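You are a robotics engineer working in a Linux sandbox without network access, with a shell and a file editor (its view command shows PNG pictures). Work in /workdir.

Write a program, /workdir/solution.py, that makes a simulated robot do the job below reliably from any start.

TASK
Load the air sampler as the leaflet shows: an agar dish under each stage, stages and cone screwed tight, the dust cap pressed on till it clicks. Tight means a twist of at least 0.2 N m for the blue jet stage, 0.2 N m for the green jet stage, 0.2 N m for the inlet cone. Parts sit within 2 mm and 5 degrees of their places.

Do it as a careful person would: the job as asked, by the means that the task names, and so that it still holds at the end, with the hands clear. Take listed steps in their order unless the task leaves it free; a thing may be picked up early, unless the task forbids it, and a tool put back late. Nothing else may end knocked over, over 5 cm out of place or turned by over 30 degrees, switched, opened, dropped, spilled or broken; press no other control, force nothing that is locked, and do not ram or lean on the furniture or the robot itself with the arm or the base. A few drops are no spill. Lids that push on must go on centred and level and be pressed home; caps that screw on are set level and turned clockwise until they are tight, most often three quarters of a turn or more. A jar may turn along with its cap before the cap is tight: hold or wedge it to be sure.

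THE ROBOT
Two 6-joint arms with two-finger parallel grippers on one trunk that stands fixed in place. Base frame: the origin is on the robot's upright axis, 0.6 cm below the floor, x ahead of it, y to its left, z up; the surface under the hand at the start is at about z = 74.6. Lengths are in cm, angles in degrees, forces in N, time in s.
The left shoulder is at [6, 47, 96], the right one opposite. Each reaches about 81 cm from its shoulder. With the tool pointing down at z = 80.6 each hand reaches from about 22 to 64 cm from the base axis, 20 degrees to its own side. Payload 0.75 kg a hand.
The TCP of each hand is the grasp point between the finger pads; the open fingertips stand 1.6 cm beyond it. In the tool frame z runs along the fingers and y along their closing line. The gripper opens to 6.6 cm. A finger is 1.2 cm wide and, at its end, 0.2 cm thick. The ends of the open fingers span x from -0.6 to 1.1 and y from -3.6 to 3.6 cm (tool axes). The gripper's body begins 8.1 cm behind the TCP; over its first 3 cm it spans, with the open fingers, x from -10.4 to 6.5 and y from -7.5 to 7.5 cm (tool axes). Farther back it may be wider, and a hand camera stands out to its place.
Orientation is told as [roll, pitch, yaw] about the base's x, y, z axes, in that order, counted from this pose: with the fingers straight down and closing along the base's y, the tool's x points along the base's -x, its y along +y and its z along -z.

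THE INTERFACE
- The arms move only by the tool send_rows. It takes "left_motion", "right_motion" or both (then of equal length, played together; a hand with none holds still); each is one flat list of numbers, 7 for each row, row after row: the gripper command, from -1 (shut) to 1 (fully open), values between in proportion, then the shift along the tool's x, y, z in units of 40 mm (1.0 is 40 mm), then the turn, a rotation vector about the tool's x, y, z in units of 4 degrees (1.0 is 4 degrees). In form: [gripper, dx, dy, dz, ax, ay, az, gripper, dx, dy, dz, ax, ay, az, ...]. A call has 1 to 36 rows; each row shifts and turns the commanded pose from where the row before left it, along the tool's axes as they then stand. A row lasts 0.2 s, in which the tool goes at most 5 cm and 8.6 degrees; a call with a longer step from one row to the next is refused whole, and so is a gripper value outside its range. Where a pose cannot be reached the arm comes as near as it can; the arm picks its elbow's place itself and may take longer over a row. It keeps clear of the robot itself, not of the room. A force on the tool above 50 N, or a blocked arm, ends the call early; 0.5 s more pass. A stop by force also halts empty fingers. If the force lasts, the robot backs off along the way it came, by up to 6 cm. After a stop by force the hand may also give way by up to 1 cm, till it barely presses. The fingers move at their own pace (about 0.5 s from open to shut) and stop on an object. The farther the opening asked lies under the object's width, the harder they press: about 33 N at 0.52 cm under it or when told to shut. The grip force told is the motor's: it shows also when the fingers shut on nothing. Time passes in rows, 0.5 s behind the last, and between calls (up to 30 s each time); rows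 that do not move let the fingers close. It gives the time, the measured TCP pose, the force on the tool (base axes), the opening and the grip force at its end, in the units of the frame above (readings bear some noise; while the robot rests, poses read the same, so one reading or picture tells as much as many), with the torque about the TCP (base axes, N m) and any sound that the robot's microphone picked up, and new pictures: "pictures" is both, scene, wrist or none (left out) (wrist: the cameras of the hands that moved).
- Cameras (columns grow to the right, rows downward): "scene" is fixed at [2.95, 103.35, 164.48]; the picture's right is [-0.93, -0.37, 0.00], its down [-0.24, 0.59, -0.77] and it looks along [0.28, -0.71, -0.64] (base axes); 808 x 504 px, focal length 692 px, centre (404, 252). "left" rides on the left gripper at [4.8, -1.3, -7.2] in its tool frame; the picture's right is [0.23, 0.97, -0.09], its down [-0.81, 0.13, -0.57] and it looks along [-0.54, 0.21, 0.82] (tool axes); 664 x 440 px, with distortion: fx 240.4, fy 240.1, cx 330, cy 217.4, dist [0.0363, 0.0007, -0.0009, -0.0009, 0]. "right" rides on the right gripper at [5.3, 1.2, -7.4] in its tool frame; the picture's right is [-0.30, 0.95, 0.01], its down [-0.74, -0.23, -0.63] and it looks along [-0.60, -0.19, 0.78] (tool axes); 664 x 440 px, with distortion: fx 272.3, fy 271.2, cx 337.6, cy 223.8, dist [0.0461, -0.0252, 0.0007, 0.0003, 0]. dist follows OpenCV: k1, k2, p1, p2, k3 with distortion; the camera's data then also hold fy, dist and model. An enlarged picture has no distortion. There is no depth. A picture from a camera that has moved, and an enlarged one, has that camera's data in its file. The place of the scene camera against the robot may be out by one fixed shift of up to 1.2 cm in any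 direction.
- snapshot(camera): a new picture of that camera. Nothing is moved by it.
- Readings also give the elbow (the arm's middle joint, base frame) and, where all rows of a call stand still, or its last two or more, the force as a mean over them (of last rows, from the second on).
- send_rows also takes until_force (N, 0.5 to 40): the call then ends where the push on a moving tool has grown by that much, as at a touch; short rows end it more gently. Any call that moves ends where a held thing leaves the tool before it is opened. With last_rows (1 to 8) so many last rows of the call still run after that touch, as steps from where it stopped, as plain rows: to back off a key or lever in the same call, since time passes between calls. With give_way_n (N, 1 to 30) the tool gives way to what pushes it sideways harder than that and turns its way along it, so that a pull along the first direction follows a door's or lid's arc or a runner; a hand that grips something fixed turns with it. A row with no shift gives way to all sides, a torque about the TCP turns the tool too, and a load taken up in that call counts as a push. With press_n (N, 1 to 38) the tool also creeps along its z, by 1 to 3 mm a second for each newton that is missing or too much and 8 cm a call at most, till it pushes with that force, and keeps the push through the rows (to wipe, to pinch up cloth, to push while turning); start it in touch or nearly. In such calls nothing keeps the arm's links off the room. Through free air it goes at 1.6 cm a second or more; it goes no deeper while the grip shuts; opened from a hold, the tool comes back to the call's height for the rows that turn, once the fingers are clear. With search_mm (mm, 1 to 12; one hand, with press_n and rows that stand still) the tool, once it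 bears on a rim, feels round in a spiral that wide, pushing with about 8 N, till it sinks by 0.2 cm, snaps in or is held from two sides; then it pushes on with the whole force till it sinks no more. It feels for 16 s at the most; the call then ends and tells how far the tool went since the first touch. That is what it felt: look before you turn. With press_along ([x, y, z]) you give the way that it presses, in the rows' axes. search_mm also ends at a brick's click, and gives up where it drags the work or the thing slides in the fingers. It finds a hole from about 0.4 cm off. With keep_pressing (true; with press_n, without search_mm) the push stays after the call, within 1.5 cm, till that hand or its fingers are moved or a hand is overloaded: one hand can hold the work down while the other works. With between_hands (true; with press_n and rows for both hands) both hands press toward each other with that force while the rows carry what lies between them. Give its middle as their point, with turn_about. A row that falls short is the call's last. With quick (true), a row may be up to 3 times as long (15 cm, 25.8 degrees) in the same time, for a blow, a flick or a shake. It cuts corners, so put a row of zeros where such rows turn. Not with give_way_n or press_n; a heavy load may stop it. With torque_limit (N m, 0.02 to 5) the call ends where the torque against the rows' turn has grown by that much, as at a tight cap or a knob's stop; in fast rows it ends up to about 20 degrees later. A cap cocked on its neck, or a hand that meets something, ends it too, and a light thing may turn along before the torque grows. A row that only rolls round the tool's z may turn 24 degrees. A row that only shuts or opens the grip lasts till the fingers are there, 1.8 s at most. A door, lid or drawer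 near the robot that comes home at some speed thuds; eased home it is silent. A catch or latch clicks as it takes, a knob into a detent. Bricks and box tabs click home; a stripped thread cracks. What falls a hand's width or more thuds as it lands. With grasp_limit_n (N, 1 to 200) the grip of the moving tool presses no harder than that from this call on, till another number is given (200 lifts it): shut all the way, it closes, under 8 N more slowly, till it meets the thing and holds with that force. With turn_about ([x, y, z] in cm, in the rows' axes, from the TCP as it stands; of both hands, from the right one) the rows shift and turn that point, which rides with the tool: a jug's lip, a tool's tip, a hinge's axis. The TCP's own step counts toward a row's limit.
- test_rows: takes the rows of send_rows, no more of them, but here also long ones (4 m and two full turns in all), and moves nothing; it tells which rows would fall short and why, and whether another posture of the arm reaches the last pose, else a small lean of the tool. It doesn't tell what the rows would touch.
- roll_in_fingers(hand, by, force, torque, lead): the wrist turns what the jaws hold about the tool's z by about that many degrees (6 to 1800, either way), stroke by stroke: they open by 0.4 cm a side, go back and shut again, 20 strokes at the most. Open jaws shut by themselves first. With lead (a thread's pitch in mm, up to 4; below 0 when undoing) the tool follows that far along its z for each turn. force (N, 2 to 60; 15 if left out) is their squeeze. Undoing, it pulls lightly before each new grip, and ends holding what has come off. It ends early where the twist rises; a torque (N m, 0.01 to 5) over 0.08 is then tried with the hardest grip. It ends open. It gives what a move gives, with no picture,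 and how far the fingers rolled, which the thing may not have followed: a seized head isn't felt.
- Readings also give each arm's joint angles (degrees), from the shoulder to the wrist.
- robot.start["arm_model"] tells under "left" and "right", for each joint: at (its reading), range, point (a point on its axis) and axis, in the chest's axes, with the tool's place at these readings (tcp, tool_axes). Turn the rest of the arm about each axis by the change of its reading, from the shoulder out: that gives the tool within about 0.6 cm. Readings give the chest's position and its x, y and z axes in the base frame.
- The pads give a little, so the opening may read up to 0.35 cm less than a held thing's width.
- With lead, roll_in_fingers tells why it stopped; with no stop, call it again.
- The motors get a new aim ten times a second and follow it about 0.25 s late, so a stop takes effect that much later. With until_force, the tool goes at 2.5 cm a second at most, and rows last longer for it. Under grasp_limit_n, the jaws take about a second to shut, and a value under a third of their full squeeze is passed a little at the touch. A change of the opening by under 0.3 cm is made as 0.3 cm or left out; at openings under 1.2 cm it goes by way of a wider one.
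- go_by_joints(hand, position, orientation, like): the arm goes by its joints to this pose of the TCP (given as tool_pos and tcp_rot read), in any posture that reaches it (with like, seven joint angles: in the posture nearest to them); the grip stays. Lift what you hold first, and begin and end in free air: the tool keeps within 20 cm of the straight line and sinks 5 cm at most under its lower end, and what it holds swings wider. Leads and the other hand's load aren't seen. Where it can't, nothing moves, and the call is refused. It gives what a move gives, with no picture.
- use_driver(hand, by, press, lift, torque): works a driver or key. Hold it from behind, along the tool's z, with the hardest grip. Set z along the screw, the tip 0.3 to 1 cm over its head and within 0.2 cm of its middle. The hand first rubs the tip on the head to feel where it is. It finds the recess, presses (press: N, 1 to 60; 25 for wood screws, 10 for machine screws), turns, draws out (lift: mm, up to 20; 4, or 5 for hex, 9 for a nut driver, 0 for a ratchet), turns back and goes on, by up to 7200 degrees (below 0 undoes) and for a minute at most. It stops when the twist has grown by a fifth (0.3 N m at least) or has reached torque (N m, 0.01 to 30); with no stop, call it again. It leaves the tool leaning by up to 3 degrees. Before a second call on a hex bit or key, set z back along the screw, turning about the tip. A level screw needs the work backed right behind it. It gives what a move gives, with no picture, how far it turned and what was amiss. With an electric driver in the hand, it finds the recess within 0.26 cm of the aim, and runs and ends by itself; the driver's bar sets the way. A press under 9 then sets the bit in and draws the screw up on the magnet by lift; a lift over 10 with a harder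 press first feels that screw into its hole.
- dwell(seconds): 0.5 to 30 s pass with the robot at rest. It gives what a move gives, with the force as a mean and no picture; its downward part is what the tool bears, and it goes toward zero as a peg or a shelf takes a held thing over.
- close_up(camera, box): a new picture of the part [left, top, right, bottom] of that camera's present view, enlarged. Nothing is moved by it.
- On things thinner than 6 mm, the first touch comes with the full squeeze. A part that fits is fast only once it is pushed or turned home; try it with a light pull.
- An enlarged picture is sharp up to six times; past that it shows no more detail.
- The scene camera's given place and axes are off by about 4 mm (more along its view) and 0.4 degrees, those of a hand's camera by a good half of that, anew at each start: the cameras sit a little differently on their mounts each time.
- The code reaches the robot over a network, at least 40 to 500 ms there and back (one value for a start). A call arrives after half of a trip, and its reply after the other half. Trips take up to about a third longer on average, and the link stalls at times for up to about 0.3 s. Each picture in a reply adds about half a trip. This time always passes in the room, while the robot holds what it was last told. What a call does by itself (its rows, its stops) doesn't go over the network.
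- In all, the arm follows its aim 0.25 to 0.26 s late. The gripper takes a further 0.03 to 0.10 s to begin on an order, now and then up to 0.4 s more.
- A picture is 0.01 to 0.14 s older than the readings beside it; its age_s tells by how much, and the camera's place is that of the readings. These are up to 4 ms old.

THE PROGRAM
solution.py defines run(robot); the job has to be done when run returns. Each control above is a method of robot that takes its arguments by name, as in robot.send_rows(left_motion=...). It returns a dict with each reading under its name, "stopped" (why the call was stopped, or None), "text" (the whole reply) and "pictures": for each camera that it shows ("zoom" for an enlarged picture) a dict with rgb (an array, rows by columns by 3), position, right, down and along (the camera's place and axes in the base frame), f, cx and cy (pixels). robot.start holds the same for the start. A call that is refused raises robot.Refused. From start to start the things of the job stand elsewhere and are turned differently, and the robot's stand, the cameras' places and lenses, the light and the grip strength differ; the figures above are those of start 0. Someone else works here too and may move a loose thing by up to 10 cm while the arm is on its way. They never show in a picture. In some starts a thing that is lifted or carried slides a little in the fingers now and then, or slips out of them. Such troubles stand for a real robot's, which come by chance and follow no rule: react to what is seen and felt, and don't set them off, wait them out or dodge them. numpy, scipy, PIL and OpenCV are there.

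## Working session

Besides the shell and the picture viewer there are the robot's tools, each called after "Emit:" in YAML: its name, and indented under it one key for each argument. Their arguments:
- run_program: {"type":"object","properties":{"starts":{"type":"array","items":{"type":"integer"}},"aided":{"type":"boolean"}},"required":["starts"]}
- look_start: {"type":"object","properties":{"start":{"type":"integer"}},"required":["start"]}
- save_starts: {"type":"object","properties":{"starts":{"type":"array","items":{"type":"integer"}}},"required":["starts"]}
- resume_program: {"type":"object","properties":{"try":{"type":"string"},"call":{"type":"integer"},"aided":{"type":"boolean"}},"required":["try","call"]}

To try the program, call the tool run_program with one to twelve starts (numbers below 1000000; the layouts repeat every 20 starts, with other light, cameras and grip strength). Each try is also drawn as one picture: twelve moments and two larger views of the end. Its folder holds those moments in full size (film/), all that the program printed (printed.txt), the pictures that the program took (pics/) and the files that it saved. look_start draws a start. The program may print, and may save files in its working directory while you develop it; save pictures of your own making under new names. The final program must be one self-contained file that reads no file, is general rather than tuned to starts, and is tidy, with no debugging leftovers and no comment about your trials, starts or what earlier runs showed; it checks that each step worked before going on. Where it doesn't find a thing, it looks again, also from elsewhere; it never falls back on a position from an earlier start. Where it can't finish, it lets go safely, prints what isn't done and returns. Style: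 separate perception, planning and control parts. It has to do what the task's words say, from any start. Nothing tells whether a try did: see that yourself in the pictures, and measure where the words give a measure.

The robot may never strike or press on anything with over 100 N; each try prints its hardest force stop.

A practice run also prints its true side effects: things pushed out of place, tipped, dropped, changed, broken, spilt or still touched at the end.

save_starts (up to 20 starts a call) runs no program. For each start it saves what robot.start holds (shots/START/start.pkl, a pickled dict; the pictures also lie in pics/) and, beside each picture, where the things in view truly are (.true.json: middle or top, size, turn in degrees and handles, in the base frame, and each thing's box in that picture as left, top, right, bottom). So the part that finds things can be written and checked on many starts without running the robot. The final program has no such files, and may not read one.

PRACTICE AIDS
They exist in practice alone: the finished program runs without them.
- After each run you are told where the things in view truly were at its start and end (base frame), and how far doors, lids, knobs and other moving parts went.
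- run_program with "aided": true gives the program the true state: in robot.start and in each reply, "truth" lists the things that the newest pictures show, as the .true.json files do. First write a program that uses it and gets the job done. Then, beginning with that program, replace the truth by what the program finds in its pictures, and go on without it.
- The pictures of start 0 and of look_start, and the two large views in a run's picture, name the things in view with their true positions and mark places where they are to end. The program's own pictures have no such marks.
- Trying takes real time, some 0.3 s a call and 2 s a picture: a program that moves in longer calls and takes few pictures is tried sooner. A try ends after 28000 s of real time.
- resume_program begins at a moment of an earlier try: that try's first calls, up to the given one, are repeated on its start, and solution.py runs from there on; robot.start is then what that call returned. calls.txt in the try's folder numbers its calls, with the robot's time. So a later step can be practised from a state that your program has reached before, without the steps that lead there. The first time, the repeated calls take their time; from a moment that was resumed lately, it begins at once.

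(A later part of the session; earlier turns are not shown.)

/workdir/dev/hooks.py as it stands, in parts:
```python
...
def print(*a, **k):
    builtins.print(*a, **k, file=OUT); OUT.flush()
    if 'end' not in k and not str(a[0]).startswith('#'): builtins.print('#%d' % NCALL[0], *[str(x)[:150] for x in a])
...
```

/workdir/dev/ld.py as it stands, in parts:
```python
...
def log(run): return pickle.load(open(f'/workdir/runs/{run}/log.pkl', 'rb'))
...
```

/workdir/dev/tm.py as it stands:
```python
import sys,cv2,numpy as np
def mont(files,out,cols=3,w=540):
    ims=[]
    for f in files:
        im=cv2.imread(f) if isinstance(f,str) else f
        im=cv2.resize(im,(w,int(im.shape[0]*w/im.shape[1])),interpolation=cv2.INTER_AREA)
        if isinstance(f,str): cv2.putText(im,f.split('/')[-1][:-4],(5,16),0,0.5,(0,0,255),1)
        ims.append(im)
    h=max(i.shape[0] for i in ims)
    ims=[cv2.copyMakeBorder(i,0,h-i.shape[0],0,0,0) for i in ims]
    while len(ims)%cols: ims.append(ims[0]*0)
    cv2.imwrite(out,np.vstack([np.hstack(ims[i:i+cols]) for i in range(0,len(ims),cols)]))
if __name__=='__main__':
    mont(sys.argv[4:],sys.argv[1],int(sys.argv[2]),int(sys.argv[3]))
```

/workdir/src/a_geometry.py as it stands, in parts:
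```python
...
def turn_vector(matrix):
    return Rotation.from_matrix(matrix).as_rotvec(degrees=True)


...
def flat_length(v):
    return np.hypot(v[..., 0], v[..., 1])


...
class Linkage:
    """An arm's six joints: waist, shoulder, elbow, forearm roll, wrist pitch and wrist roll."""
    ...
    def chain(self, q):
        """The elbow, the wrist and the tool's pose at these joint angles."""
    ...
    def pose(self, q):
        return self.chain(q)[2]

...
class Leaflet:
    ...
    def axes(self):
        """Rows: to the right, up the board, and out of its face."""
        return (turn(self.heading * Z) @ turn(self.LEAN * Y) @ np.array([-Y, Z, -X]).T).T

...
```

```bash
cd /workdir && cat src/a_geometry.py
```

```text
"""Loads the air sampler: three agar dishes, two jet stages, the inlet cone and the dust cap.

Lengths are in cm and angles in degrees. The file has five parts: geometry, perception,
planning, control, and the job that ties them together.
"""
import copy
import functools
import itertools
from dataclasses import dataclass, replace

import cv2
import numpy as np
from scipy.optimize import least_squares, linear_sum_assignment
from scipy.spatial.transform import Rotation

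# ======================================================================================
# Geometry: rigid motions, the arms' kinematics and the shapes of the parts
# ======================================================================================

X, Y, Z = np.eye(3)


def unit(v):
    return v / np.linalg.norm(v, axis=-1, keepdims=True)


def turn(vector):
    """The rotation matrix of a rotation vector."""
    return cv2.Rodrigues(np.radians(np.asarray(vector, float)))[0]


def turn_vector(matrix):
    return Rotation.from_matrix(matrix).as_rotvec(degrees=True)


def angle_between(a, b):
    return np.degrees(np.arctan2(np.linalg.norm(np.cross(a, b)), a @ b))


def turn_onto(a, b):
    """The least rotation that takes direction a to direction b."""
    return turn(unit(np.cross(a, b) + 1e-12) * angle_between(a, b))


def frame(axis, toward):
    """Rows x, y, z of a frame with z along the axis and x as near to `toward` as can be."""
    x = unit(toward - axis * (toward @ axis) + 1e-9)
    return np.array([x, np.cross(axis, x), axis])


def bearing(v):
    return np.degrees(np.arctan2(v[1], v[0]))


def flat_length(v):
    return np.hypot(v[..., 0], v[..., 1])


def box_distance(excess):
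    """The signed distance from a box, given by how much each point lies beyond each pair of faces."""
    return np.linalg.norm(np.maximum(excess, 0), axis=-1) + np.minimum(excess.max(-1), 0)


@dataclass(frozen=True)
class Pose:
    """The place of a tool and its axes (columns)."""
    pos: np.ndarray
    axes: np.ndarray

    def to_world(self, points):
        return self.pos + points @ self.axes.T

    def to_tool(self, points):
        return (points - self.pos) @ self.axes

    def shifted(self, step):
        return Pose(self.pos + step, self.axes)

    def turned(self, rotation, about):
        return Pose(about + rotation @ (self.pos - about), rotation @ self.axes)

    def toward(self, other, share):
        rotation = turn(share * turn_vector(other.axes @ self.axes.T))
        return Pose(self.pos + share * (other.pos - self.pos), rotation @ self.axes)


TOOL_DOWN = np.diag([-1.0, 1.0, -1.0])
FULL_OPENING = 6.6
PINCH = np.array([0.39, 0.0, 1.6])      # midway between the fingertips, in the tool frame


def pinch_pose(point, heading, tilt):
    """Fingertips round a point, closing level, leaning from straight down toward the heading."""
    axes = turn(heading * Z) @ turn(-tilt * Y) @ TOOL_DOWN
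    return Pose(point - axes @ PINCH, axes)


class Linkage:
    """An arm's six joints: waist, shoulder, elbow, forearm roll, wrist pitch and wrist roll."""
    UPPER_ARM, FOREARM, HAND, CRANK = 30.585, 30.0, 19.975, 11.227

    def __init__(self, model, chest):
        self.shoulder = np.array(chest) + model["point"][1]
        self.sense = np.sign(model["axis"][0][2])
        self.limits = np.delete(np.array(model["range"]), 2, axis=0)
        self.twist = np.eye(3)      # how the hand is turned off its readings, in the waist's axes

    def chain(self, q):
        """The elbow, the wrist and the tool's pose at these joint angles."""
        waist = turn(self.sense * q[0] * Z)
        elbow = self.shoulder + self.UPPER_ARM * (waist @ turn((q[1] + self.CRANK) * Y))[:, 2]
        forearm = turn((q[1] + q[2]) * Y)
        wrist = elbow + self.FOREARM * waist @ forearm[:, 2]
        hand = turn(self.sense * q[3] * Z) @ turn(q[4] * Y) @ turn(self.sense * q[5] * Z)
        axes = waist @ self.twist @ forearm @ hand
        return elbow, wrist, Pose(wrist + self.HAND * axes[:, 2], axes)

    def pose(self, q):
        return self.chain(q)[2]

    def to_wrist(self, pose):
        return pose.pos - self.HAND * pose.axes[:, 2] - self.shoulder

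    def spare_reach(self, pose):
        return self.UPPER_ARM + self.FOREARM - np.linalg.norm(self.to_wrist(pose))

    def corrected(self, q, rotation, step):
        """The linkage whose hand, at these joint angles, is turned about the wrist and shifted by so much more."""
        waist, linkage = turn(self.sense * q[0] * Z), copy.copy(self)
        linkage.twist, linkage.shoulder = waist.T @ rotation @ waist @ self.twist, self.shoulder + step
        return linkage

    def joints(self, pose):
        """The joint angles for a pose, elbow up; beyond reach, those of the stretched arm."""
        wrist = self.to_wrist(pose)
        span, a, b = np.linalg.norm(wrist), self.UPPER_ARM, self.FOREARM
        cosines = [(span ** 2 - a * a - b * b) / (2 * a * b), wrist[2] / span,
                   (span ** 2 + a * a - b * b) / (2 * a * span)]
        bend, slope, lift = np.degrees(np.arccos(np.clip(cosines, -1, 1)))
        m = (turn(bearing(wrist) * Z) @ self.twist @ turn((slope - lift + bend) * Y)).T @ pose.axes
        pitch = np.degrees(np.arccos(np.clip(m[2, 2], -1, 1)))
        return np.array([self.sense * bearing(wrist), slope - lift - self.CRANK, bend + self.CRANK,
                         self.sense * bearing(m[:, 2]), pitch, self.sense * bearing([-m[2, 0], m[2, 1]])])


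@dataclass(frozen=True)
class Shape:
    """A round part of nominal size, by radii and by heights over its foot."""
    radius: float
    height: float
    grip_radius: float
    grip_height: float
    sink: float         # how far its foot ends below the top of what it sits on
    rings: tuple        # sharp circular edges: (radius, height)
    walls: tuple        # outer walls: (lower radius, upper radius, lower height, upper height)
    solids: tuple       # what blocks the sight: (inner radius, then as for a wall)


def necked(top):
    """A drum that ends in the threaded neck with the recess for a dish."""
    ledge, floor = top - 0.8, top - 0.3
    return Shape(3.15, top, 2.8, top - 0.42, 0.8,
                 rings=((2.705, top + .01), (2.8, top - .05), (2.572, top - .13), (2.57, floor),
                        (2.81, floor - .01), (2.8, ledge), (3.115, ledge), (3.152, ledge - .05), (3.14, 0)),
                 walls=((3.148, 3.148, 0, ledge), (2.8, 2.8, ledge, top)),
                 solids=((0, 3.12, 3.12, 0, ledge), (0, 2.78, 2.78, 0, floor),
                         (2.58, 2.78, 2.78, 0, top - .14), (2.67, 2.77, 2.77, 0, top)))


SOCKET = necked(1.6)
STAGE = necked(3.5)
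DISH = Shape(2.5, 1.3, 2.5, 0.78, 0.3,
             rings=((2.482, 1.26), (2.377, 1.267), (2.37, .4), (2.511, 0)),
             walls=((2.505, 2.505, 0, 1.27),),
             solids=((0, 2.5, 2.5, 0, .4), (2.38, 2.5, 2.5, 0, 1.27)))
CONE = Shape(3.15, 5.4, 1.2, 4.7, 0.8,
             rings=((1.161, 5.387), (1.205, 5.344), (.891, 5.384), (1.2, 4.21), (1.502, 4.184),
                    (3.156, 2.572), (3.151, 0)),
             walls=((3.16, 3.16, 0, 2.57), (3.156, 1.487, 2.57, 4.19), (1.2, 1.2, 4.2, 5.35)),
             solids=((0, 3.15, 3.15, 0, 2.6), (0, 3.2, 1.48, 2.5, 4.19), (0, 1.18, 1.18, 0, 5.37)))
CAP = Shape(1.5, 1.6, 1.5, 0.85, 1.2,
            rings=((1.401, 1.588), (1.504, 1.487), (1.482, 0)),
            walls=((1.497, 1.497, 0, 1.49),),
            solids=((0, 1.49, 1.49, 0, 1.49), (0, 1.4, 1.4, 0, 1.59)))


@dataclass(frozen=True)
class Body:
    """A shape at a place: the middle of its foot, its axis and its size against the nominal one."""
    shape: Shape
    foot: np.ndarray
    axis: np.ndarray
    scale: float

    def at(self, height):
        """The point on the axis at a nominal height."""
        return self.foot + self.axis * height * self.scale

    @property
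    def middle(self):
        return self.at(self.shape.height / 2)

    @property
    def top(self):
        return self.at(self.shape.height)

    @property
    def grip_point(self):
        return self.at(self.shape.grip_height)

    @property
    def radius(self):
        return self.shape.radius * self.scale

    def shifted(self, step):
        return replace(self, foot=self.foot + step)

    def seat_for(self, shape):
        """Another shape as it sits when it is home on this one."""
        return replace(self, shape=shape, foot=self.at(self.shape.height - shape.sink))

    def joined_with(self, bodies):
        """This body with the edges of all these bodies, which stand on its axis."""
        rises = [(body.shape, (body.foot - self.foot) @ self.axis / self.scale) for body in bodies]
        return replace(self, shape=replace(
            self.shape,
            rings=[(r, z + rise) for shape, rise in rises for r, z in shape.rings],
            walls=[(*r, z0 + rise, z1 + rise) for shape, rise in rises for *r, z0, z1 in shape.walls],
            solids=[(*r, z0 + rise, z1 + rise) for shape, rise in rises for *r, z0, z1 in shape.solids]))

    def in_tool(self, pose):
        return replace(self, foot=pose.to_tool(self.foot), axis=self.axis @ pose.axes)

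    def in_world(self, pose):
        return replace(self, foot=pose.to_world(self.foot), axis=pose.axes @ self.axis)

    def distance(self, points):
        """How far points are from the upright column under the body's top."""
        return box_distance(np.c_[flat_length(points - self.middle) - self.radius, points[:, 2] - self.top[2]])

    def contains(self, points, skin=0.03):
        d = (points - self.foot) / self.scale
        z = d @ self.axis
        r = np.sqrt(np.maximum((d * d).sum(-1) - z * z, 0))
        hit = np.zeros(z.shape, bool)
        for inner, r0, r1, z0, z1 in self.shape.solids:
            outer = r0 + (r1 - r0) * (z - z0) / (z1 - z0)
            hit |= (z > z0 + skin) & (z < z1 - skin) & (r < outer - skin) & (r >= inner + skin * (inner > 0))
        return hit

    def outline(self, eye, spacing):
        """Points and tangents of the sharp edges, and of the walls' contours as seen from the eye."""
        axes = frame(self.axis, eye - self.foot)
        out, _, up = axes @ (eye - self.foot) / self.scale
        points, tangents = [], []
        for r, z in self.shape.rings:
            t = np.linspace(-np.pi, np.pi, int(2 * np.pi * r / spacing), endpoint=False)
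            points.append(np.c_[r * np.cos(t), r * np.sin(t), np.full_like(t, z)])
            tangents.append(np.c_[-np.sin(t), np.cos(t), np.zeros_like(t)])
        for (r0, r1, z0, z1), side in itertools.product(self.shape.walls, (1, -1)):
            cos = (r0 + (r1 - r0) * (up - z0) / (z1 - z0)) / out
            if abs(cos) < 1:
                spoke = np.array([cos, side * np.sqrt(1 - cos * cos), 0])
                low, high = r0 * spoke + z0 * Z, r1 * spoke + z1 * Z
                count = max(2, int(1.5 * np.linalg.norm(high - low) / spacing))
                points.append(low + (np.arange(count)[:, None] + .5) / count * (high - low))
                tangents.append(np.tile(unit(high - low), (count, 1)))
        return self.foot + self.scale * np.vstack(points) @ axes, np.vstack(tangents) @ axes


@dataclass(frozen=True)
class Fingers:
    """The two wedge-shaped fingers of a tool."""
    pose: Pose
    opening: float
    TIP_BACK, TIP_FRONT, TIP_THICKNESS = -0.1, 0.885, 0.19
    BACK_SLOPE, FRONT_SLOPE, INNER_SLOPE, OUTER_SLOPE = -0.355, 0.205, 0.097, 0.432

    def contains(self, points, skin=0.1):
        x, y, z = np.moveaxis(self.pose.to_tool(points), -1, 0)
        rise, out = PINCH[2] - z, np.abs(y) - self.opening / 2
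        return ((rise > -skin) & (rise < 7)
                & (x > self.TIP_BACK + self.BACK_SLOPE * rise - skin)
                & (x < self.TIP_FRONT + self.FRONT_SLOPE * rise + skin)
                & (out > self.INNER_SLOPE * rise - skin)
                & (out < self.TIP_THICKNESS + self.OUTER_SLOPE * rise + skin))

    def outline(self):
        """Points and tangents of the edges near the tips that the hand's own camera sees."""
        points, tangents = [], []
        back = np.array([self.TIP_BACK, self.opening / 2, PINCH[2]])
        front = np.array([self.TIP_FRONT, self.opening / 2, PINCH[2]])
        edges = [(back, front - back), (back, 2 * np.array([self.BACK_SLOPE, self.INNER_SLOPE, -1])),
                 (front + self.TIP_THICKNESS * Y, 2 * np.array([self.FRONT_SLOPE, self.OUTER_SLOPE, -1]))]
        for (start, run_along), side in itertools.product(edges, (1, -1)):
            points.append((start + np.linspace(.12, .88, 14)[:, None] * run_along) * [1, side, 1])
            tangents.append(np.tile(unit(run_along) * [1, side, 1], (14, 1)))
        return self.pose.to_world(np.vstack(points)), np.vstack(tangents) @ self.pose.axes.T


@dataclass(frozen=True)
class Sampler:
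    """The clamped housing under the socket; its heading points away from its display."""
    socket: Body
    heading: float
    HEIGHT, HALF_DEPTH, HALF_WIDTH = 6.0, 5.5, 7.5
    # the housing, its clamps and their feet, and its lead: the middle and the half size of each
    BLOCKS = (((0, 0, -6), (5.5, 7.5, 6)), ((0, 0, -6), (1.4, 9.3, 4.5)), ((0, 0, -6), (1.5, 10.5, 1)),
              ((7, -4, -6), (2.8, 1.2, 2.5)))

    def to_local(self, points):
        return (points - self.socket.foot) @ turn(self.heading * Z) / self.socket.scale

    def contains(self, points):
        at, half = self.BLOCKS[0]
        return (np.abs(self.to_local(points) - at) < half).all(-1)

    def distance(self, points):
        local = self.to_local(points)
        return self.socket.scale * np.min([box_distance(np.abs(local - at) - half) for at, half in self.BLOCKS], 0)

    def top_edges(self):
        corners = np.array([(1, 1, 0), (1, -1, 0), (-1, -1, 0), (-1, 1, 0)]) * [self.HALF_DEPTH, self.HALF_WIDTH, 0]
        corners = self.socket.foot + self.socket.scale * corners @ turn(self.heading * Z).T
        sides = np.roll(corners, 1, axis=0) - corners
        points = corners + np.linspace(0.1, 0.9, 12)[:, None, None] * sides
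        return points.reshape(-1, 3), np.tile(unit(sides), (12, 1))


@dataclass(frozen=True)
class Leaflet:
    """The leaning board, by the middle of its lower edge, the way it faces away from us, and its size."""
    foot: np.ndarray
    heading: float
    scale: float
    WIDTH, HEIGHT, LEAN = 40.0, 28.3, 30.0
    COLUMNS = np.linspace(-19.4, 19.4, 5)
    ROWS = np.array([25.3, 17.05, 8.8, 0.7])

    @property
    def axes(self):
        """Rows: to the right, up the board, and out of its face."""
        return (turn(self.heading * Z) @ turn(self.LEAN * Y) @ np.array([-Y, Z, -X]).T).T

    def panel(self, number):
        """Where a numbered panel shows its new part, across and up the board."""
        row, column = divmod(number - 1, 4)
        return np.array([self.COLUMNS[column:column + 2].mean(), self.ROWS[row] - 3.9])

    def at(self, spots):
        return self.foot + self.scale * spots @ self.axes[:2]

    def outline(self, spacing):
        """Points and tangents of the board's edges and of the lines between its panels."""
        left, right = -self.WIDTH / 2, self.WIDTH / 2
        lines = [[(left, v), (right, v)] for v in (0, *self.ROWS[:3], self.HEIGHT)]
        lines += [[(u, 0), (u, self.HEIGHT)] for u in (left, right)]
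        lines += [[(u, self.ROWS[2 if u else 3]), (u, self.ROWS[0])] for u in self.COLUMNS[1:4]]
        points, tangents = [], []
        for start, end in self.at(np.array(lines)):
            points.append(np.linspace(start, end, 3 + int(np.linalg.norm(end - start) / spacing))[1:-1])
            tangents.append(np.tile(unit(end - start), (len(points[-1]), 1)))
        return np.vstack(points), np.vstack(tangents)

    def distance(self, points):
        across, up, out = self.axes @ (points - self.foot).T
        return box_distance(np.c_[abs(across) - self.scale * self.WIDTH / 2, up - self.scale * self.HEIGHT, out])

    def hides(self, point, eye):
        start, end = (np.array([eye, point]) - self.foot) @ self.axes.T / self.scale
        return end[2] < 0 and abs(start[0] + (end - start)[0] * start[2] / (start - end)[2]) < self.WIDTH / 2
```

```bash
cd /workdir && cat dev/exp5.py; cat dev/mk.sh dev/tr.py dev/sc.sh dev/calls.py dev/ed.py; ls runs | tail -20; sed -n 1,40p src/c_find.py
```

```text
def _setup(robot, run):
    L = pickle.load(open(f'/workdir/runs/{run}/log.pkl', 'rb'))
    now = dict(robot.start); s0 = pickle.load(open('/workdir/shots/12/start.pkl', 'rb'))
    print('keys', 'arm_model' in now, list(now.get('pictures', {})))
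    robot.start = s0; crew = Crew(robot); robot.start = now
    n = min((abs(e[4]['time_s'] - now['time_s']), e[1]) for e in L if e[0] == 'call' and 'time_s' in e[4])[1] if 'time_s' in now else 719
    for e in L:
        if e[0] == 'call' and e[1] <= n:
            crew.link.readings.update(e[4])
            for a in crew.arms:
                if a.side + '_motion' in e[3]:
                    for r in np.reshape(e[3][a.side + '_motion'], (-1, 7)):
                        a.aim = Pose(a.aim.to_world(4 * r[1:4]), a.aim.axes @ turn(4 * r[4:])); a.asked_opening = (r[0] + 1) / 2 * 6.6
                    if e[4]['stopped']: a.aim = a.read_pose
    return crew, n
def tr(a, name):
    T = [t for t in a.link.call('snapshot', camera=a.side)['truth'] if name in t['name']]
    return [(t['foot_top_z'][0], t['yaw']) for t in T]
def run(robot):
  try:
    crew, n = _setup(robot, '010_start12'); a = crew.arms[1]
    if n < 700:
        name, force = ('blue', 16) if n < 300 else ('cone', 200)
        start = a.pose; c = start.to_world(PINCH)
        a.set_fingers(0, force, rows=6)
        for lim in ((.25, .25, .25, .25, .35, .5, .8) if n < 300 else (.2, .2, .2, .2, .25, .3, .4)):
            path = [a.linkage.joints(start.turned(turn(-d * Z), c).shifted(-0.1 * Z)) for d in np.arange(4, 101, 4)]
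            try: a.follow(path, free=False, torque_limit=lim)
            except Mishap: pass
            print('lim', lim, 'turned %.0f' % turn_vector(start.axes @ a.pose.axes.T)[2], 'T %.2f' % (-a.reading("ft_torque") @ a.pose.axes[:, 2]), a.opening, a.reading('grasp_force'), tr(a, name))
            a.set_fingers(6.6); a.glide(a.pose.shifted(1.5 * Z)); print('   open', tr(a, name))
            a.glide(start.shifted(1.2 * Z), 2); a.settle(start.shifted(1 * Z), .1, .2); a.settle(start, .1, .1)
            a.set_fingers(0, 200 if lim > .3 else force, rows=8)
    else:
        print(tr(a, 'cap'))
        p = a.pose; a.set_fingers(0.8, 200, 6)
        top = p.shifted(-(2 - .85) * Z)
        a.settle(top.shifted(0.4 * Z), .1, .15)
        for d in np.arange(0, 2.1, .3):
            a.glide(top.shifted(-d * Z), 0.3, free=False)
            print('d %.1f' % d, a.pose.pos - top.pos, a.reading('wrist_force'), tr(a, 'cap'))
            if a.reading('wrist_force')[2] > 38: break
        a.glide(p, free=False); print(tr(a, 'cap'))
  except Exception: print('CRASH', traceback.format_exc()[-140:]); print('#', traceback.format_exc())
  finally: pickle.dump(LOG, open('log.pkl', 'wb'))
#!/bin/sh
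cd /workdir
if [ $# -eq 0 ]; then cat src/[a-z]_*.py | grep -v '#D$' > solution.py; else cat src/[a-z]_*.py "$@" > solution.py; fi
python3 -c "
import ast;ast.parse(open('solution.py').read())"
import sys,re
t=open(f'/workdir/runs/{sys.argv[1]}/trace.txt').read()
t=re.sub(r'#\d+ send_rows TEXT +\[".{0,12}joints allow.*\n','',t)
a,b=(int(x) for x in sys.argv[2:4]); pat=sys.argv[4] if len(sys.argv)>4 else ''
n=0
for l in t.split('\n'):
    m=re.search(r'#(\d+)',l)
    if m: n=int(m[1])
    if a<=n<=b and ((not re.search(pat[1:],l)) if pat.startswith('!') else re.search(pat,l)): print(re.sub(r'(?<![\d])0\.(?=\d)','.',re.sub(r' +',' ',l).replace('[ ','[').replace(' ]',']'))[:230])
python3 /workdir/dev/tr.py $1 $2 $3 'stroke|turned|twists|TRUTH|press|depth|TEXT|STOP|missed' | sed -E 's/TRUTH \[\(\[[^]]*\], \[([0-9.]+), [0-9.]+\], ([-0-9.]+), ([0-9]+)\)\]/T \1 \2/; s/send_rows STOP stopped in (row [0-9]+) \([a-z ]*\): (.{16}).*/STOP \1 \2/' | tr '\n' ' ' | sed -E 's/#([0-9]+) (turned|stroke|press|depth)/\n\1 \2/g; s/#[0-9]* //g; s/twists//g' | cut -c1-${4:-200}; echo
exec(open('/workdir/dev/ld.py').read())
L=log(sys.argv[1]); a,b=int(sys.argv[2]),int(sys.argv[3])
for e in L:
    if e[0]=='call' and a<=e[1]<=b:
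        r=e[4]; arg=e[3]
        side='left' if 'left_motion' in arg else 'right'
        if e[2]!='send_rows': print(e[1],e[2]); continue
        print(e[1],'t%.0f'%r['time_s'],side[0],len(arg[side+'_motion'])//7,{k:v for k,v in arg.items() if 'motion' not in k} or '',np.array(r[side+'_tool_pos']),np.array(r[side+'_tcp_rot']).round(),r[side+'_gripper_width'],r[side+'_grasp_force'],np.array(r[side+'_wrist_force']).round(),np.array(r[side+'_ft_torque']),(r['stopped'] or '')[:70], r.get('sound') or '')
import glob
def sub(f,a,b,cnt=1):
    f=glob.glob(f'/workdir/src/{f}_*.py')[0] if len(f)==1 else f
    s=open(f).read(); assert a in s,(f,a); open(f,'w').write(s.replace(a,b,cnt))
def between(f,a,b,new):
    f=glob.glob(f'/workdir/src/{f}_*.py')[0] if len(f)==1 else f
    s=open(f).read(); i=s.index(a); j=s.index(b,i+1) if b else len(s); open(f,'w').write(s[:i]+new+s[j:])
010_start16
010_start6
011_start12
012_start12
013_start12
014_start12
015_start100
015_start101
015_start103
015_start116
016_start100
016_start101
016_start103
016_start108
016_start113
016_start116
017_start101
017_start108
017_start113
017_start116
@dataclass(frozen=True)
class Kind:
    """What tells a part from the others, and how hard it is gripped."""
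    shape: Shape
    hue: float
    chroma: float
    grip_force: float


FULL_GRIP = 200
PARTS = {"red agar dish": Kind(DISH, -4, 1.1, 9), "brown agar dish": Kind(DISH, 15, 0.47, 9),
         "yellow agar dish": Kind(DISH, 43, 1.15, 9), "blue jet stage": Kind(STAGE, -150, 0.95, 16),
         "green jet stage": Kind(STAGE, 142, 0.8, 16), "inlet cone": Kind(CONE, 0, 0, FULL_GRIP),
         "dust cap": Kind(CAP, 24, 1.4, 12)}


def tint_at(view, points, grey):
    """The colour at some points against a grey, as a complex number: its angle is the hue."""
    columns, rows = np.clip(view.camera.project(points) + 0.5, 0, view.camera.size - 1).astype(int).T
    return np.median(view.rgb[rows, columns], axis=0) / grey @ np.exp(2j * np.pi * np.arange(3) / 3)


def disc(radius):
    """Points spread evenly over a disc in the plane."""
    k = np.arange(80)
    return radius * np.sqrt(k / 80)[:, None] * np.c_[np.cos(2.4 * k), np.sin(2.4 * k)]


def tint_of(view, body, grey):
    face = body.at(0.4 if body.shape is DISH else body.shape.height - 0.2)
    return tint_at(view, face + disc(0.65 * body.radius) @ frame(body.axis, X)[:2], grey)


def tint_mismatch(tint, kind):
    if kind.chroma == 0:
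        return (abs(tint) / 0.1) ** 2
    miss = np.log(tint / kind.chroma * np.exp(-1j * np.radians(kind.hue)) + 1e-6)
    return (miss.real / 0.3) ** 2 + (miss.imag / np.hypot(0.14, 0.08 / max(abs(tint), 0.2))) ** 2
```

```bash
cd /workdir && for s in 101 116 113 108; do echo == $s; grep -n "stroke\|press\|MOUNT" runs/017_start$s/trace.txt | cut -c1-120; done; cat runs/017_start101/printed.txt | tail -30 | cut -c1-250
```

```text
== 101
14:#36 MOUNT red agar dish left 24 -49.87 1.42
27:#73 MOUNT blue jet stage left 32 -62.76 2.15
40:#107 stroke left 18 90
51:#143 stroke left 18 90
76:#246 stroke left 18 90
112:#362 MOUNT yellow agar dish right 28 79.05 2.96
125:#391 MOUNT green jet stage right 32 -72.94 2.67
138:#414 stroke left 24 90
153:#460 stroke left 24 90
160:#488 stroke left 24 90
187:#562 stroke left 24 90
223:#668 MOUNT brown agar dish left 24 27.01 1.79
237:#696 MOUNT inlet cone right 32 43.96 2.72
250:#724 stroke left 28 90
285:#845 MOUNT dust cap left 28 -142.64 2.05
298:#880 press left 28
312:#898 pressed [ 0.   -0.08  0.1 ] 0
== 116
17:#58 MOUNT red agar dish left 24 -155.30 1.81
30:#89 MOUNT blue jet stage right 32 -19.10 2.58
43:#121 stroke left 12 120
76:#255 MOUNT yellow agar dish left 24 -74.95 1.48
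90:#293 MOUNT green jet stage right 32 85.88 2.75
103:#320 stroke left 12 90
138:#463 MOUNT brown agar dish left 24 -24.33 1.32
152:#501 MOUNT inlet cone left 24 -6.82 1.59
165:#534 stroke left 18 90
201:#680 MOUNT dust cap left 36 -115.17 3.65
214:#709 press left 18
228:#730 pressed [-0.04 -0.01  0.18] 0
== 113
17:#77 MOUNT brown agar dish left 40 -71.64 6.54
23:#90 MOUNT brown agar dish left 36 -47.67 3.67
37:#123 MOUNT blue jet stage right 24 -36.27 1.52
50:#154 stroke right 12 120
54:#166 stroke right 12 120
87:#285 MOUNT yellow agar dish right 24 -101.09 1.77
100:#314 MOUNT green jet stage right 24 9.71 1.22
113:#343 stroke right 12 120
138:#453 stroke right 12 90
174:#562 MOUNT red agar dish right 24 35.76 1.24
199:#614 MOUNT inlet cone right 24 -43.47 1.56
212:#639 stroke right 12 90
247:#775 MOUNT dust cap left 40 -107.51 4.79
260:#802 press right 18
274:#822 pressed [0.   0.1  0.16] 0
== 108
15:#42 MOUNT brown agar dish left 18 -46.30 1.37
28:#78 MOUNT blue jet stage right 36 74.57 3.32
41:#110 stroke left 0 200
68:#188 MOUNT yellow agar dish left 18 -19.52 1.32
81:#215 MOUNT green jet stage right 36 150.85 3.83
94:#240 stroke left 0 200
119:#320 stroke left 0 200
126:#343 stroke left 0 200
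134:#360 stroke left 0 200
141:#380 stroke left 0 200
149:#401 stroke left 0 200
#141 blue jet stage: stopped in row 1 (left hand): the held thing left the tool; the commanded pose is now the measured one
#244 blue jet stage: stopped in row 5 (left hand): the held thing left the tool; the commanded pose is now the measured one
#458 green jet stage: stopped in row 1 (left hand): the held thing left the tool; the commanded pose is now the measured one
#486 green jet stage: stopped in row 1 (left hand): the held thing left the tool; the commanded pose is now the measured one
#560 green jet stage: stopped in row 5 (left hand): the held thing left the tool; the commanded pose is now the measured one
#902 The sampler is loaded.
```

```bash
cd /workdir && sh dev/sc.sh 017_start101 100 362 170 | head -40; sh dev/sc.sh 017_start116 100 800 170 | head -60
```

```text
T 81.4 -68.0 
107 stroke left 18 90 
119 turned 0 [.1 -.08 .3] T 81.4 -68.0 end .08 [.25 .27 .27 .32 .34] 
134 turned 90 [.08 -.02 .22] T 81.4 -165.0 end -.03STOP row 1 the held thing l 
143 stroke left 18 90 
158 turned 0 [.13 .04 .24] T 81.3 151.0 end .10 [.19 .24 .24 .17 .17 .1 .12 .19 .32] 
178 turned 90 [.12 0. .2] T 81.3 100.0 end .02 [.22 .22 .21 .2 .21 .07 .21 .29 .49] 
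197 turned 180 [.1 .01 .19] T 81.3 29.0 end .02 [.17 .23 .13 .25 .26 .36 .27 .25 .27] 
220 turned 270 [.12 .02 .11] T 81.2 -77.0 end .12 [.31 .31] 
231 turned 360 [.14 .02 .06] T 81.2 -169.0 end .73 [.66 .64] STOP row 5 the held thing l 
246 stroke left 18 90 
261 turned 0 [.15 -.01 .05] T 81.2 177.0 end .60 [.65 .67] 
276 turned 90 [.15 0. .07] T 81.2 177.0 end .56 [.64 .72] 
289 turned 180 [.17 .02 .07] T 81.2 177.0 end .72 [.62 .57] 
304 turned 270 [.17 -.01 .07] T 81.2 177.0 end .73 [.72 .66] 
314 turned 360 [.16 .04 .07] T 81.2 177.0 end .70 [.68 .67] 
324 turned 450 [.16 .02 .05] T 81.2 177.0 end .70 [.69 .76] 
337 turned 540 [.17 0. .06] T 81.2 177.0 end .58 [.71 .58] 
348 turned 630 [.14 .02 .08] T 81.2 177.0 end .61 [.77 .74] T 81.2 177.0 

T 81.2 -85.0 
121 stroke left 12 120 
134 turned 0 [-.02 -.02 .34] T 81.2 -85.0 end -.02 [.1 .05 .12 .19 .13 .09 .08] end -.00 [.06 .15 .1 .14 .1 .13 .13 .11 .16] 
161 turned 120 [-.02 -.02 .26] T 81.1 130.0 end -.03 [.09 .12 .18 .12 .15 .1 .09 .12 .07] end .04 [.09 .08] 
186 turned 240 [-.03 -.02 .17] T 81.0 6.0 end -.01 [.02 .1] end .00 [.07 .09] 
201 turned 360 [-.03 -.01 .11] T 80.9 -119.0 end -.06 [.09 .11 .14 .13 .13 .08 .07] end .06 [.24 .31 .32] 
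224 turned 480 [-.01 -.02 .03] T 80.9 116.0 end .24 [.26 .37 .73] end .29 [.39 .28] 
239 turned 600 [-.01 -0. .02] T 80.9 99.0 end .22 [.18 .36 .62] end .40 [.41 .32] T 80.9 99.0 T 84.1 149.0 T 83.9 -27.0 
320 stroke left 12 90 
328 turned 0 [.14 .05 .33] T 83.9 -27.0 end -.02 [.12 .11 .15 .15 .24 .19 .22 .21 .19] 
348 turned 90 [.11 .02 .29] T 83.9 -143.0 end -.01 [.1 .15 .13 .14 .14 .16 .2 .16 .14] 
366 turned 180 [.11 .05 .22] T 83.8 101.0 end -.05 [.14 .14 .12 .16 .14 .17 .14 .15 .15] 
385 turned 270 [.12 .04 .16] T 83.7 -13.0 end .01 [.08 .13 .13 .13 .14 .13 .15 .14 .12] 
407 turned 360 [.11 .03 .08] T 83.7 -125.0 end .23 [.25 .19 .08 .19 .43 .5] 
424 turned 450 [.13 .04 .07] T 83.6 159.0 end .35 [.45 .28 .23 .14 .54 .6] 
439 turned 540 [.13 .04 .04] T 83.6 159.0 end .40 [.37 .43] 
453 turned 630 [.13 .05 .04] T 83.6 159.0 end .41 [.39 .42] T 83.6 159.0 T 86.9 -118.0 T 86.7 -29.0 
534 stroke left 18 90 
541 turned 0 [.08 -.06 .25] T 86.7 -29.0 end .00 [.06 .13 .17 .17 .15 .16 .14 .14 .18] 
559 turned 90 [.08 -.06 .14] T 86.7 -140.0 end -.01 [.07 .15 .2 .19 .23 .21 .2 .16 .26] 
578 turned 180 [.07 -.04 .1] T 86.6 110.0 end .03 [.11 .14 .16 .18 .22 .23 .18 .21 .19] 
597 turned 270 [.07 -.06 .04] T 86.5 -9.0 end .03 [.06 .1 .12 .18 .2 .19 .17 .19 .24] 
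615 turned 360 [.08 -.08 -.02] T 86.5 -127.0 end .05 [.11 .11 .32 .41] 
630 turned 450 [.1 -.05 -.07] T 86.4 159.0 end .15 [.12 .13 .1 .18 .38 .46] 
647 turned 540 [.1 -.06 -.07] T 86.4 154.0 end .10 [.24 .28 .38] 
665 turned 630 [.05 -.06 -.07] T 86.4 154.0 end .14 [.14 .12 .1 .21 .44 .44] T 86.4 154.0 T 90.9 -120.0 
709 press left 18 
717 depth .00 [.23 0. .36] [14.9 -15.7 2.3] 
718 depth .25 [.12 -.17 .27] [12.3 -14. 2.1] 
719 depth .50 [.19 -.13 .14] [-1.5 2.1 2.6] 
720 depth .75 [.2 -.15 .12] [12.6 -13.1 15.1] 
721 depth 1.00 [.21 -.15 .12] [13.1 -13. 15.6] 
722 depth 1.25 [.19 -.2 .13] [1.4 0. 12.3] 
723 depth 1.50 [.23 -.23 .1] [9.1 -9.7 18.2] 
724 depth 1.75 [.22 -.22 .11] [1.9 -3.3 15.3] 
725 depth 2.00 [.21 -.22 .12] [5.6 -4.9 17.] 
726 depth 2.25 [.22 -.22 .11] [0. -1.3 16.7] 
727 depth 2.50 [.25 -.24 .1] [2.1 -1.7 20.5] 
730 pressed [-.04 -.01 .18] 0 T 90.9 -122.0 
```

```bash
cd /workdir && sh dev/sc.sh 017_start108 100 500 200 | head -40; sh dev/sc.sh 017_start113 100 900 170 | head -60; cat dev/ld.py
```

```text
T 80.6 -136.0 
110 stroke left 0 200 
121 turned 0 [.04 .03 .37] T 80.6 -136.0 end .09 [.05 -0.] end .06 [.08 .05] end .02 [.04 .05] 
137 turned 200 [.02 .02 .23] T 80.5 21.0 end .08 [.03 0.] end .04 [.1 .07 .08] end .09 [.08 .06] 
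154 turned 400 [.04 .02 .14] T 80.4 178.0 end .09 [.04 .02] end .04 [.06 .07] end .12 [.01 .1] 
172 turned 600 [.02 .06 .01] T 80.3 -26.0 end .99 [1.02 1.08] end .78 [1.01 .91] end .73 [1. .99] T 80.3 -61.0 T 83.4 174.0 T 83.3 88.0 
240 stroke left 0 200 
249 turned 0 [-.03 .06 .35] T 83.3 88.0 end .03 [.08 .06] end .06 [.06 .05] end .05 [.12 .1 .1 .07 .09] 
272 turned 200 [-.03 .06 .21] T 83.1 -124.0 end .03 [.05 .06] end .04 [.04 .04] end .09 [.09 .08] 
290 turned 400 [-.05 .05 .1] T 83.0 31.0 end .03 [.07 0.] end .07 [.08 .07] end .11 [.09 .12 .17 .2 .17 .21 .28 .31 .3] 
316 turned 600 [-.04 .05 -.02] T 82.9 168.0 STOP row 13 the force on the 
320 stroke left 0 200 
339 turned 0 [-.04 .05 .01] T 82.9 165.0 STOP row 12 the force on the 
343 stroke left 0 200 
353 turned 0 [-.09 -0. -.11] T 82.9 165.0 end .67 [.69 .52] STOP row 10 the force on the 
360 stroke left 0 200 
376 turned 0 [-.05 .3 -.09] T 82.9 166.0 STOP row 6 the held thing l 
380 stroke left 0 200 
394 turned 0 [-.07 .28 -.1] T 82.9 166.0 end .83 [.98 .97] STOP row 4 the force on the 
401 stroke left 0 200 
408 turned 0 [-.08 .32 -.15] T 82.9 166.0 end .82 [.94 .73] end .73 [.91 .94] end .49 [.56 .59] 
427 turned 200 [-.01 .27 -.12] T 82.9 165.0 end 1.02 [1.14 1.17] STOP row 3 the force on the 

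T 81.0 -75.0 T 80.9 -10.0 
154 stroke right 12 120 blue jet stage: the fingers missed the part 
166 stroke right 12 120 
176 turned 0 [.01 -.02 .3] T 81.0 -10.0 end -.04 [.07 .08] end -.00 [.07 .15 .1 .14 .1 .1] 
195 turned 120 [.04 -0. .23] T 80.8 -133.0 end -.02 [.1 .04] end .04 [.08 .09] 
209 turned 240 [.02 .01 .19] T 80.7 103.0 end -.06 [.09 .1 .12 .08 .08] end .04 [.11 .15 .05 .13 .11 .14 .16 .15 .13] 
233 turned 360 [.03 -.03 .12] T 80.7 -39.0 end -.04 [.16 .15 .06 .07] end .09 [.09 .1 .11 .17 .18 .22 .16 .17 .2] 
257 turned 480 [.03 .02 .03] T 80.6 175.0 end .42 [.41 .29] end .03 [.11 .34 .46] 
271 turned 600 [.03 -.02 -0.] T 80.6 149.0 end .47 [.39 .41] end .09 [.19 .34 .48] T 80.6 149.0 T 83.6 -175.0 T 83.4 156.0 
343 stroke right 12 120 
355 turned 0 [.09 .01 .26] T 83.4 156.0 end -.01 [.1 .09 .1 .08 .11 .11 .06 .1] end .02 [.08 .08] 
376 turned 120 [.09 .01 .2] T 83.3 34.0 end -.01 [-0. .14 .13 .11 .11 .12 .09 .11 .09] end -.01 [.06 .11 .16 .17 .19 .16 .14 .14 .19] 
406 turned 240 [.12 .03 .1] T 83.3 -108.0 end -.01 [.02 .1 .14 .05 .1 .11 .15 .1 .11] end .08 [.09 .09] 
428 turned 360 [.11 .02 .05] T 83.2 125.0 end .00 [.02 .04] end .03 [.1 .13 .11 .11 .07 .12 .12 .12 .17] STOP row 6 the held thing l 
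453 stroke right 12 90 
465 turned 0 [.09 .03 .07] T 83.1 -8.0 end .49 [.45 .52] 
477 turned 90 [.11 .04 .06] T 83.1 -31.0 end .44 [.45 .31] 
488 turned 180 [.09 .02 .04] T 83.1 -31.0 end .42 [.29 .4] 
500 turned 270 [.1 .05 .06] T 83.1 -31.0 end .32 [.34 .49] 
512 turned 360 [.11 .02 .05] T 83.1 -31.0 end .46 [.34 .45] 
523 turned 450 [.09 .04 .05] T 83.1 -31.0 end .15 [.25 .2 .06 .22 .34 -.11 .09] 
539 turned 540 [.09 .04 .04] T 83.1 -31.0 end .42 [.46 .56] 
550 turned 630 [.1 .02 .04] T 83.1 -31.0 end .37 [.47 .43] T 83.1 -31.0 T 86.0 121.0 T 86.1 121.0 T 85.9 -69.0 
639 stroke right 12 90 
650 turned 0 [.15 -.06 .33] T 86.1 -69.0 end .07 [.09 .07] 
663 turned 90 [.14 -.05 .27] T 85.9 -163.0 end .05 [.11 .04 .11 .07 .08] 
678 turned 180 [.15 -.06 .24] T 85.8 93.0 end .06 [.05 .13 .08 .08] 
692 turned 270 [.16 -.05 .18] T 85.8 -2.0 end .02 [.06 .1] 
706 turned 360 [.16 -.04 .13] T 85.7 -95.0 end -.01 [.07 .13 .07 .1 .1 .07] 
724 turned 450 [.17 -.03 .06] T 85.7 160.0 end .25 [.31 .24 .25 .2 .11 .03 .15 .27 .33] 
743 turned 540 [.18 -.02 .03] T 85.7 81.0 end .35 [.31 .27 .22 .25 .14 .12 .15 .25 .32] 
764 turned 630 [.15 -.03 .03] T 85.6 81.0 end .34 [.28 .31] T 85.7 81.0 T 89.7 -100.0 
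802 press right 18 
809 depth .00 [-.03 -.06 .1] [11.1 9.4 4.] 
810 depth .25 [.04 .01 .02] [11.1 8.5 14.7] 
811 depth .50 [.03 .01 .01] [-2.4 -1.3 10.3] 
812 depth .75 [.05 .03 .01] [8.1 5.5 16.4] 
813 depth 1.00 [.07 .05 .01] [5.3 4.2 19.6] 
814 depth 1.25 [.06 .03 .02] [-11.7 -8.9 11.4] 
815 depth 1.50 [.07 .05 .02] [3.1 1.6 18.2] 
816 depth 1.75 [.2 .14 .03] [2.6 .6 20.2] 
817 depth 2.00 [.22 .15 .03] [-3.5 -4.1 18.9] 
818 depth 2.25 [.22 .14 .02] [4.1 2.6 24.8] 
819 depth 2.50 [.22 .15 .02] [-7.8 -9.2 21.8] 
822 pressed [0. .1 .16] 0 T 89.7 -99.0 

import pickle, glob, json, sys, os, time
sys.path.insert(0, '/workdir/dev')
from tm import mont
for f in sorted(glob.glob('/workdir/src/[a-z]_*.py')): exec(open(f).read())
np.set_printoptions(precision=2, suppress=True, linewidth=220)
def un(o):
    if isinstance(o, tuple) and len(o) and isinstance(o[0], str):
        if o[0] == 'shape': return globals()[o[1]]
        if o[0] == 'obj': return globals()[o[1]](**{k: un(v) for k, v in o[2].items()})
        if o[0] == 'png': return cv2.imdecode(o[1], 1)
    if isinstance(o, list): return [un(v) for v in o]
    if isinstance(o, dict): return {k: un(v) for k, v in o.items()}
    return o
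def log(run): return pickle.load(open(f'/workdir/runs/{run}/log.pkl', 'rb'))
def truth(s):
    T = {}
    for c in ('scene', 'left', 'right'):
        j = json.load(open(f'/workdir/shots/{s % 20}/pics/000_{c}.true.json'))
        for t in (j if isinstance(j, list) else j['things']): T[t['name']] = t
    return T
def bgr(rgb): return np.ascontiguousarray(rgb[..., ::-1])
```

```bash
cd /workdir && cat > dev/stiff.py <<'E'
exec(open('/workdir/dev/ld.py').read())
def jac(lk,q):
    p=lk.pose(q); J=[]
    for d in np.eye(6)*0.01:
        r=lk.pose(q+d); J.append(np.r_[(r.pos-p.pos)/100/np.radians(.01), turn_vector(r.axes@p.axes.T)/.01])
    return np.array(J)
for run in sys.argv[1:]:
    L=log(run); s=int(run.split('start')[1]); s0=pickle.load(open(f'/workdir/shots/{s%20}/start.pkl','rb'))
    keys=set()
    for side in ('left','right'):
        lk=Linkage(s0['arm_model'][side],s0['chest position']); last=None; D=[]
        for e in L:
            if e[0]=='call': last=e; keys|=set(e[4])
            if e[0]=='lag' and e[2]==lk.sense and side+'_motion' in last[3]:
                q,aim=e[3],e[4]; r=last[4]
                tau=jac(lk,q)@np.r_[r[side+'_wrist_force'],r[side+'_ft_torque']]
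                el,wr,p=lk.chain(q)
                D.append(np.r_[q-aim,tau,flat_length(el-lk.shoulder)*np.sign(np.cos(np.radians(q[1]+11.2-90))),flat_length(wr-lk.shoulder),flat_length(p.pos-lk.shoulder),1])
        D=np.array(D); out=[]
        for j in range(6):
            A=np.c_[D[:,j],D[:,12:]]; c=np.linalg.lstsq(A,D[:,6+j],rcond=None)[0]
            out.append('%.3f(%.2f/%.2f)'%(1/c[0],np.std(A@c-D[:,6+j]),np.std(D[:,6+j])))
        print(run,side,len(D),*out)
print(keys)
E
python3 dev/stiff.py 017_start101 017_start108 017_start113 017_start116 016_start100 016_start103; python3 dev/calls.py 017_start113 156 166 | cut -c1-200; python3 dev/tr.py 017_start113 154 168
```

```text
017_start101 left 351 2.097(1.00/1.01) 3.519(2.11/2.13) 0.361(2.96/3.39) 25.548(0.21/0.21) -1.054(2.69/2.73) 32.990(0.03/0.03)
017_start101 right 51 0.921(0.40/0.46) 0.763(1.82/2.46) 0.493(2.30/2.88) 11.235(0.18/0.22) -1.280(1.75/1.90) 372.417(0.04/0.04)
017_start108 left 147 2.809(0.34/0.35) 2.154(1.93/2.03) 0.504(2.99/3.27) 18.316(0.13/0.13) -9.767(2.33/2.34) 88.887(0.03/0.03)
017_start108 right 41 1.818(0.56/0.57) 0.746(1.25/1.74) 0.285(1.58/2.23) -5.770(0.21/0.23) 0.775(1.37/1.54) 10.310(0.04/0.05)
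017_start113 left 53 0.605(0.65/0.72) 0.977(1.26/1.65) 0.368(1.73/2.46) 25.944(0.17/0.18) 3.757(1.55/1.85) 101649.465(0.04/0.04)
017_start113 right 268 0.568(0.80/0.83) 3.255(2.19/2.22) 0.295(3.07/3.48) 17.863(0.16/0.17) -4.052(2.88/2.89) 63.227(0.03/0.03)
017_start116 left 244 1.049(0.82/0.83) 3.999(2.16/2.18) 0.747(3.45/3.64) 25.282(0.18/0.18) 3.255(2.91/2.95) 30.082(0.04/0.04)
017_start116 right 46 2.329(0.54/0.56) 0.732(1.09/1.86) 0.643(1.86/2.41) 3.487(0.17/0.20) 3.193(1.29/1.64) 22.092(0.04/0.05)
016_start100 left 67 -283.611(0.25/0.26) 1.014(1.11/1.50) 0.370(1.75/2.35) 8.978(0.09/0.11) -1.991(1.24/1.44) -135.955(0.04/0.04)
016_start100 right 21 -1.558(0.36/0.41) -3.313(0.57/1.25) 0.341(1.59/3.09) 5.168(0.11/0.16) 0.449(0.75/1.87) -97.058(0.03/0.03)
016_start103 left 41 1.368(0.37/0.42) 0.986(1.74/2.24) 0.272(2.10/2.76) 9.848(0.11/0.13) 4.738(1.78/1.85) 60.276(0.04/0.04)
016_start103 right 8 6.679(0.13/0.23) -1.416(0.62/0.91) -1.132(1.64/2.11) 4.492(0.08/0.12) 0.163(0.80/1.41) -4.565(0.01/0.03)
{'stopped', 'left_ft_torque', 'right_tool_pos', 'left_elbow', '4.11 times; it has an f, cx and cy of its own', '1.95 times; it has an f, cx and cy of its own', 'left_grasp_force', '4.24 times; it has an f, cx and cy of its own', '1.71 times; it has an f, cx and cy of its own', '2.34 times; it has an f, cx and cy of its own', '7.03 times; it has an f, cx and cy of its own', 'left_wrist_force', '4.05 times; it has an f, cx and cy of its own', 'right_joint angles', '0.96 times; it has an f, cx and cy of its own', 'right_gripper_width', 'chest axes', 'text', '4.72 times; it has an f, cx and cy of its own', 'right_mean force', 'chest position', '5.17 times; it has an f, cx and cy of its own', 'left_tool_pos', '2.20 times; it has an f, cx and cy of its own', '1.98 times; it has an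 f, cx and cy of its own', '2.19 times; it has an f, cx and cy of its own', '4.84 times; it has an f, cx and cy of its own', '2.64 times; it has an f, cx and cy of its own', 'left_gripper_width', 'right_grasp_force', '2.17 times; it has an f, cx and cy of its own', '4.22 times; it has an f, cx and cy of its own', '4.99 times; it has an f, cx and cy of its own', 'right_ft_torque', '2.13 times; it has an f, cx and cy of its own', 'left_mean force', "right joints allow a turn about the tool's z of", '0.93 times; it has an f, cx and cy of its own', 'taken', '2.23 times; it has an f, cx and cy of its own', "left joints allow a turn about the tool's z of", 'right_wrist_force', '2.35 times; it has an f, cx and cy of its own', '2.38 times; it has an f, cx and cy of its own', 'right_elbow', '2.45 times; it has an f, cx and cy of its own', '7.01 times; it has an f, cx and cy of its own', '4.39 times; it has an f, cx and cy of its own', '2.48 times; it has an f, cx and cy of its own', '3.90 times; it has an f, cx and cy of its own', 'time_s', 'left_joint angles', '4.36 times; it has an f, cx and cy of its own', 'right_tcp_rot', '2.10 times; it has an f, cx and cy of its own', '3.58 times; it has an f, cx and cy of its own', '2.21 times; it has an f, cx and cy of its own', '2.28 times; it has an f, cx and cy of its own', 'left_tcp_rot', 'truth', '6.11 times; it has an f, cx and cy of its own'}
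156 close_up
157 t342 r 7  [50.95 -7.9  87.12] [  4. -15.  96.] 6.47 0.0 [-2. -1.  4.] [-0.17  0.16  0.05]  
158 close_up
159 t344 r 4  [50.94 -7.83 86.71] [  4. -15.  96.] 6.47 0.0 [7. 4. 4.] [-0.08  0.26  0.05]  
160 t346 r 4  [50.95 -7.93 86.76] [  4. -15.  96.] 6.47 0.1 [24. 18. -0.] [-0.21  0.14  0.08]  
161 t348 r 4  [50.93 -7.86 86.74] [  4. -15.  96.] 6.47 0.0 [-22. -16.  -1.] [ 0.14 -0.2  -0.09]  
162 t350 r 7  [50.87 -8.   85.64] [  4. -15.  96.] 6.47 0.0 [7. 4. 4.] [-0.17  0.19  0.06]  
163 t351 r 4  [50.94 -7.88 85.89] [  4. -15.  96.] 6.47 0.1 [ 9.  6. -4.] [-0.1  0.   0. ]  
164 t356 r 8 {'grasp_limit_n': 16} [51.05 -7.63 86.48] [  3. -16.  97.] 0.0 6.3 [16. 12. -1.] [-0.2   0.14  0.1 ]  
165 t358 r 4 {'grasp_limit_n': 200} [51.03 -7.65 86.48] [  4. -16.  97.] 6.6 0.0 [ 1.  0. -4.] [ 0.2  -0.14 -0.06]  
166 t360 r 7  [51.06 -7.73 88.37] [  4. -15.  97.] 6.6 0.1 [-1. -1. -7.] [ 0.18 -0.12 -0.03]  
#154 TRUTH [([50.5, -7.3, 82.5], [80.9, 84.1], -10.0, 0)]
#154 stroke right 12 120
#156 look STAGE .89 [-.06 -.21 .04] [.3 .8] 
#158 look STAGE .93 [.02 -.04 -.02] [-.4 .2] 
blue jet stage: the fingers missed the part
#166 stroke right 12 120
#168 look STAGE .90 [.03 -.02 -.03] [-.3 .1] 
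```

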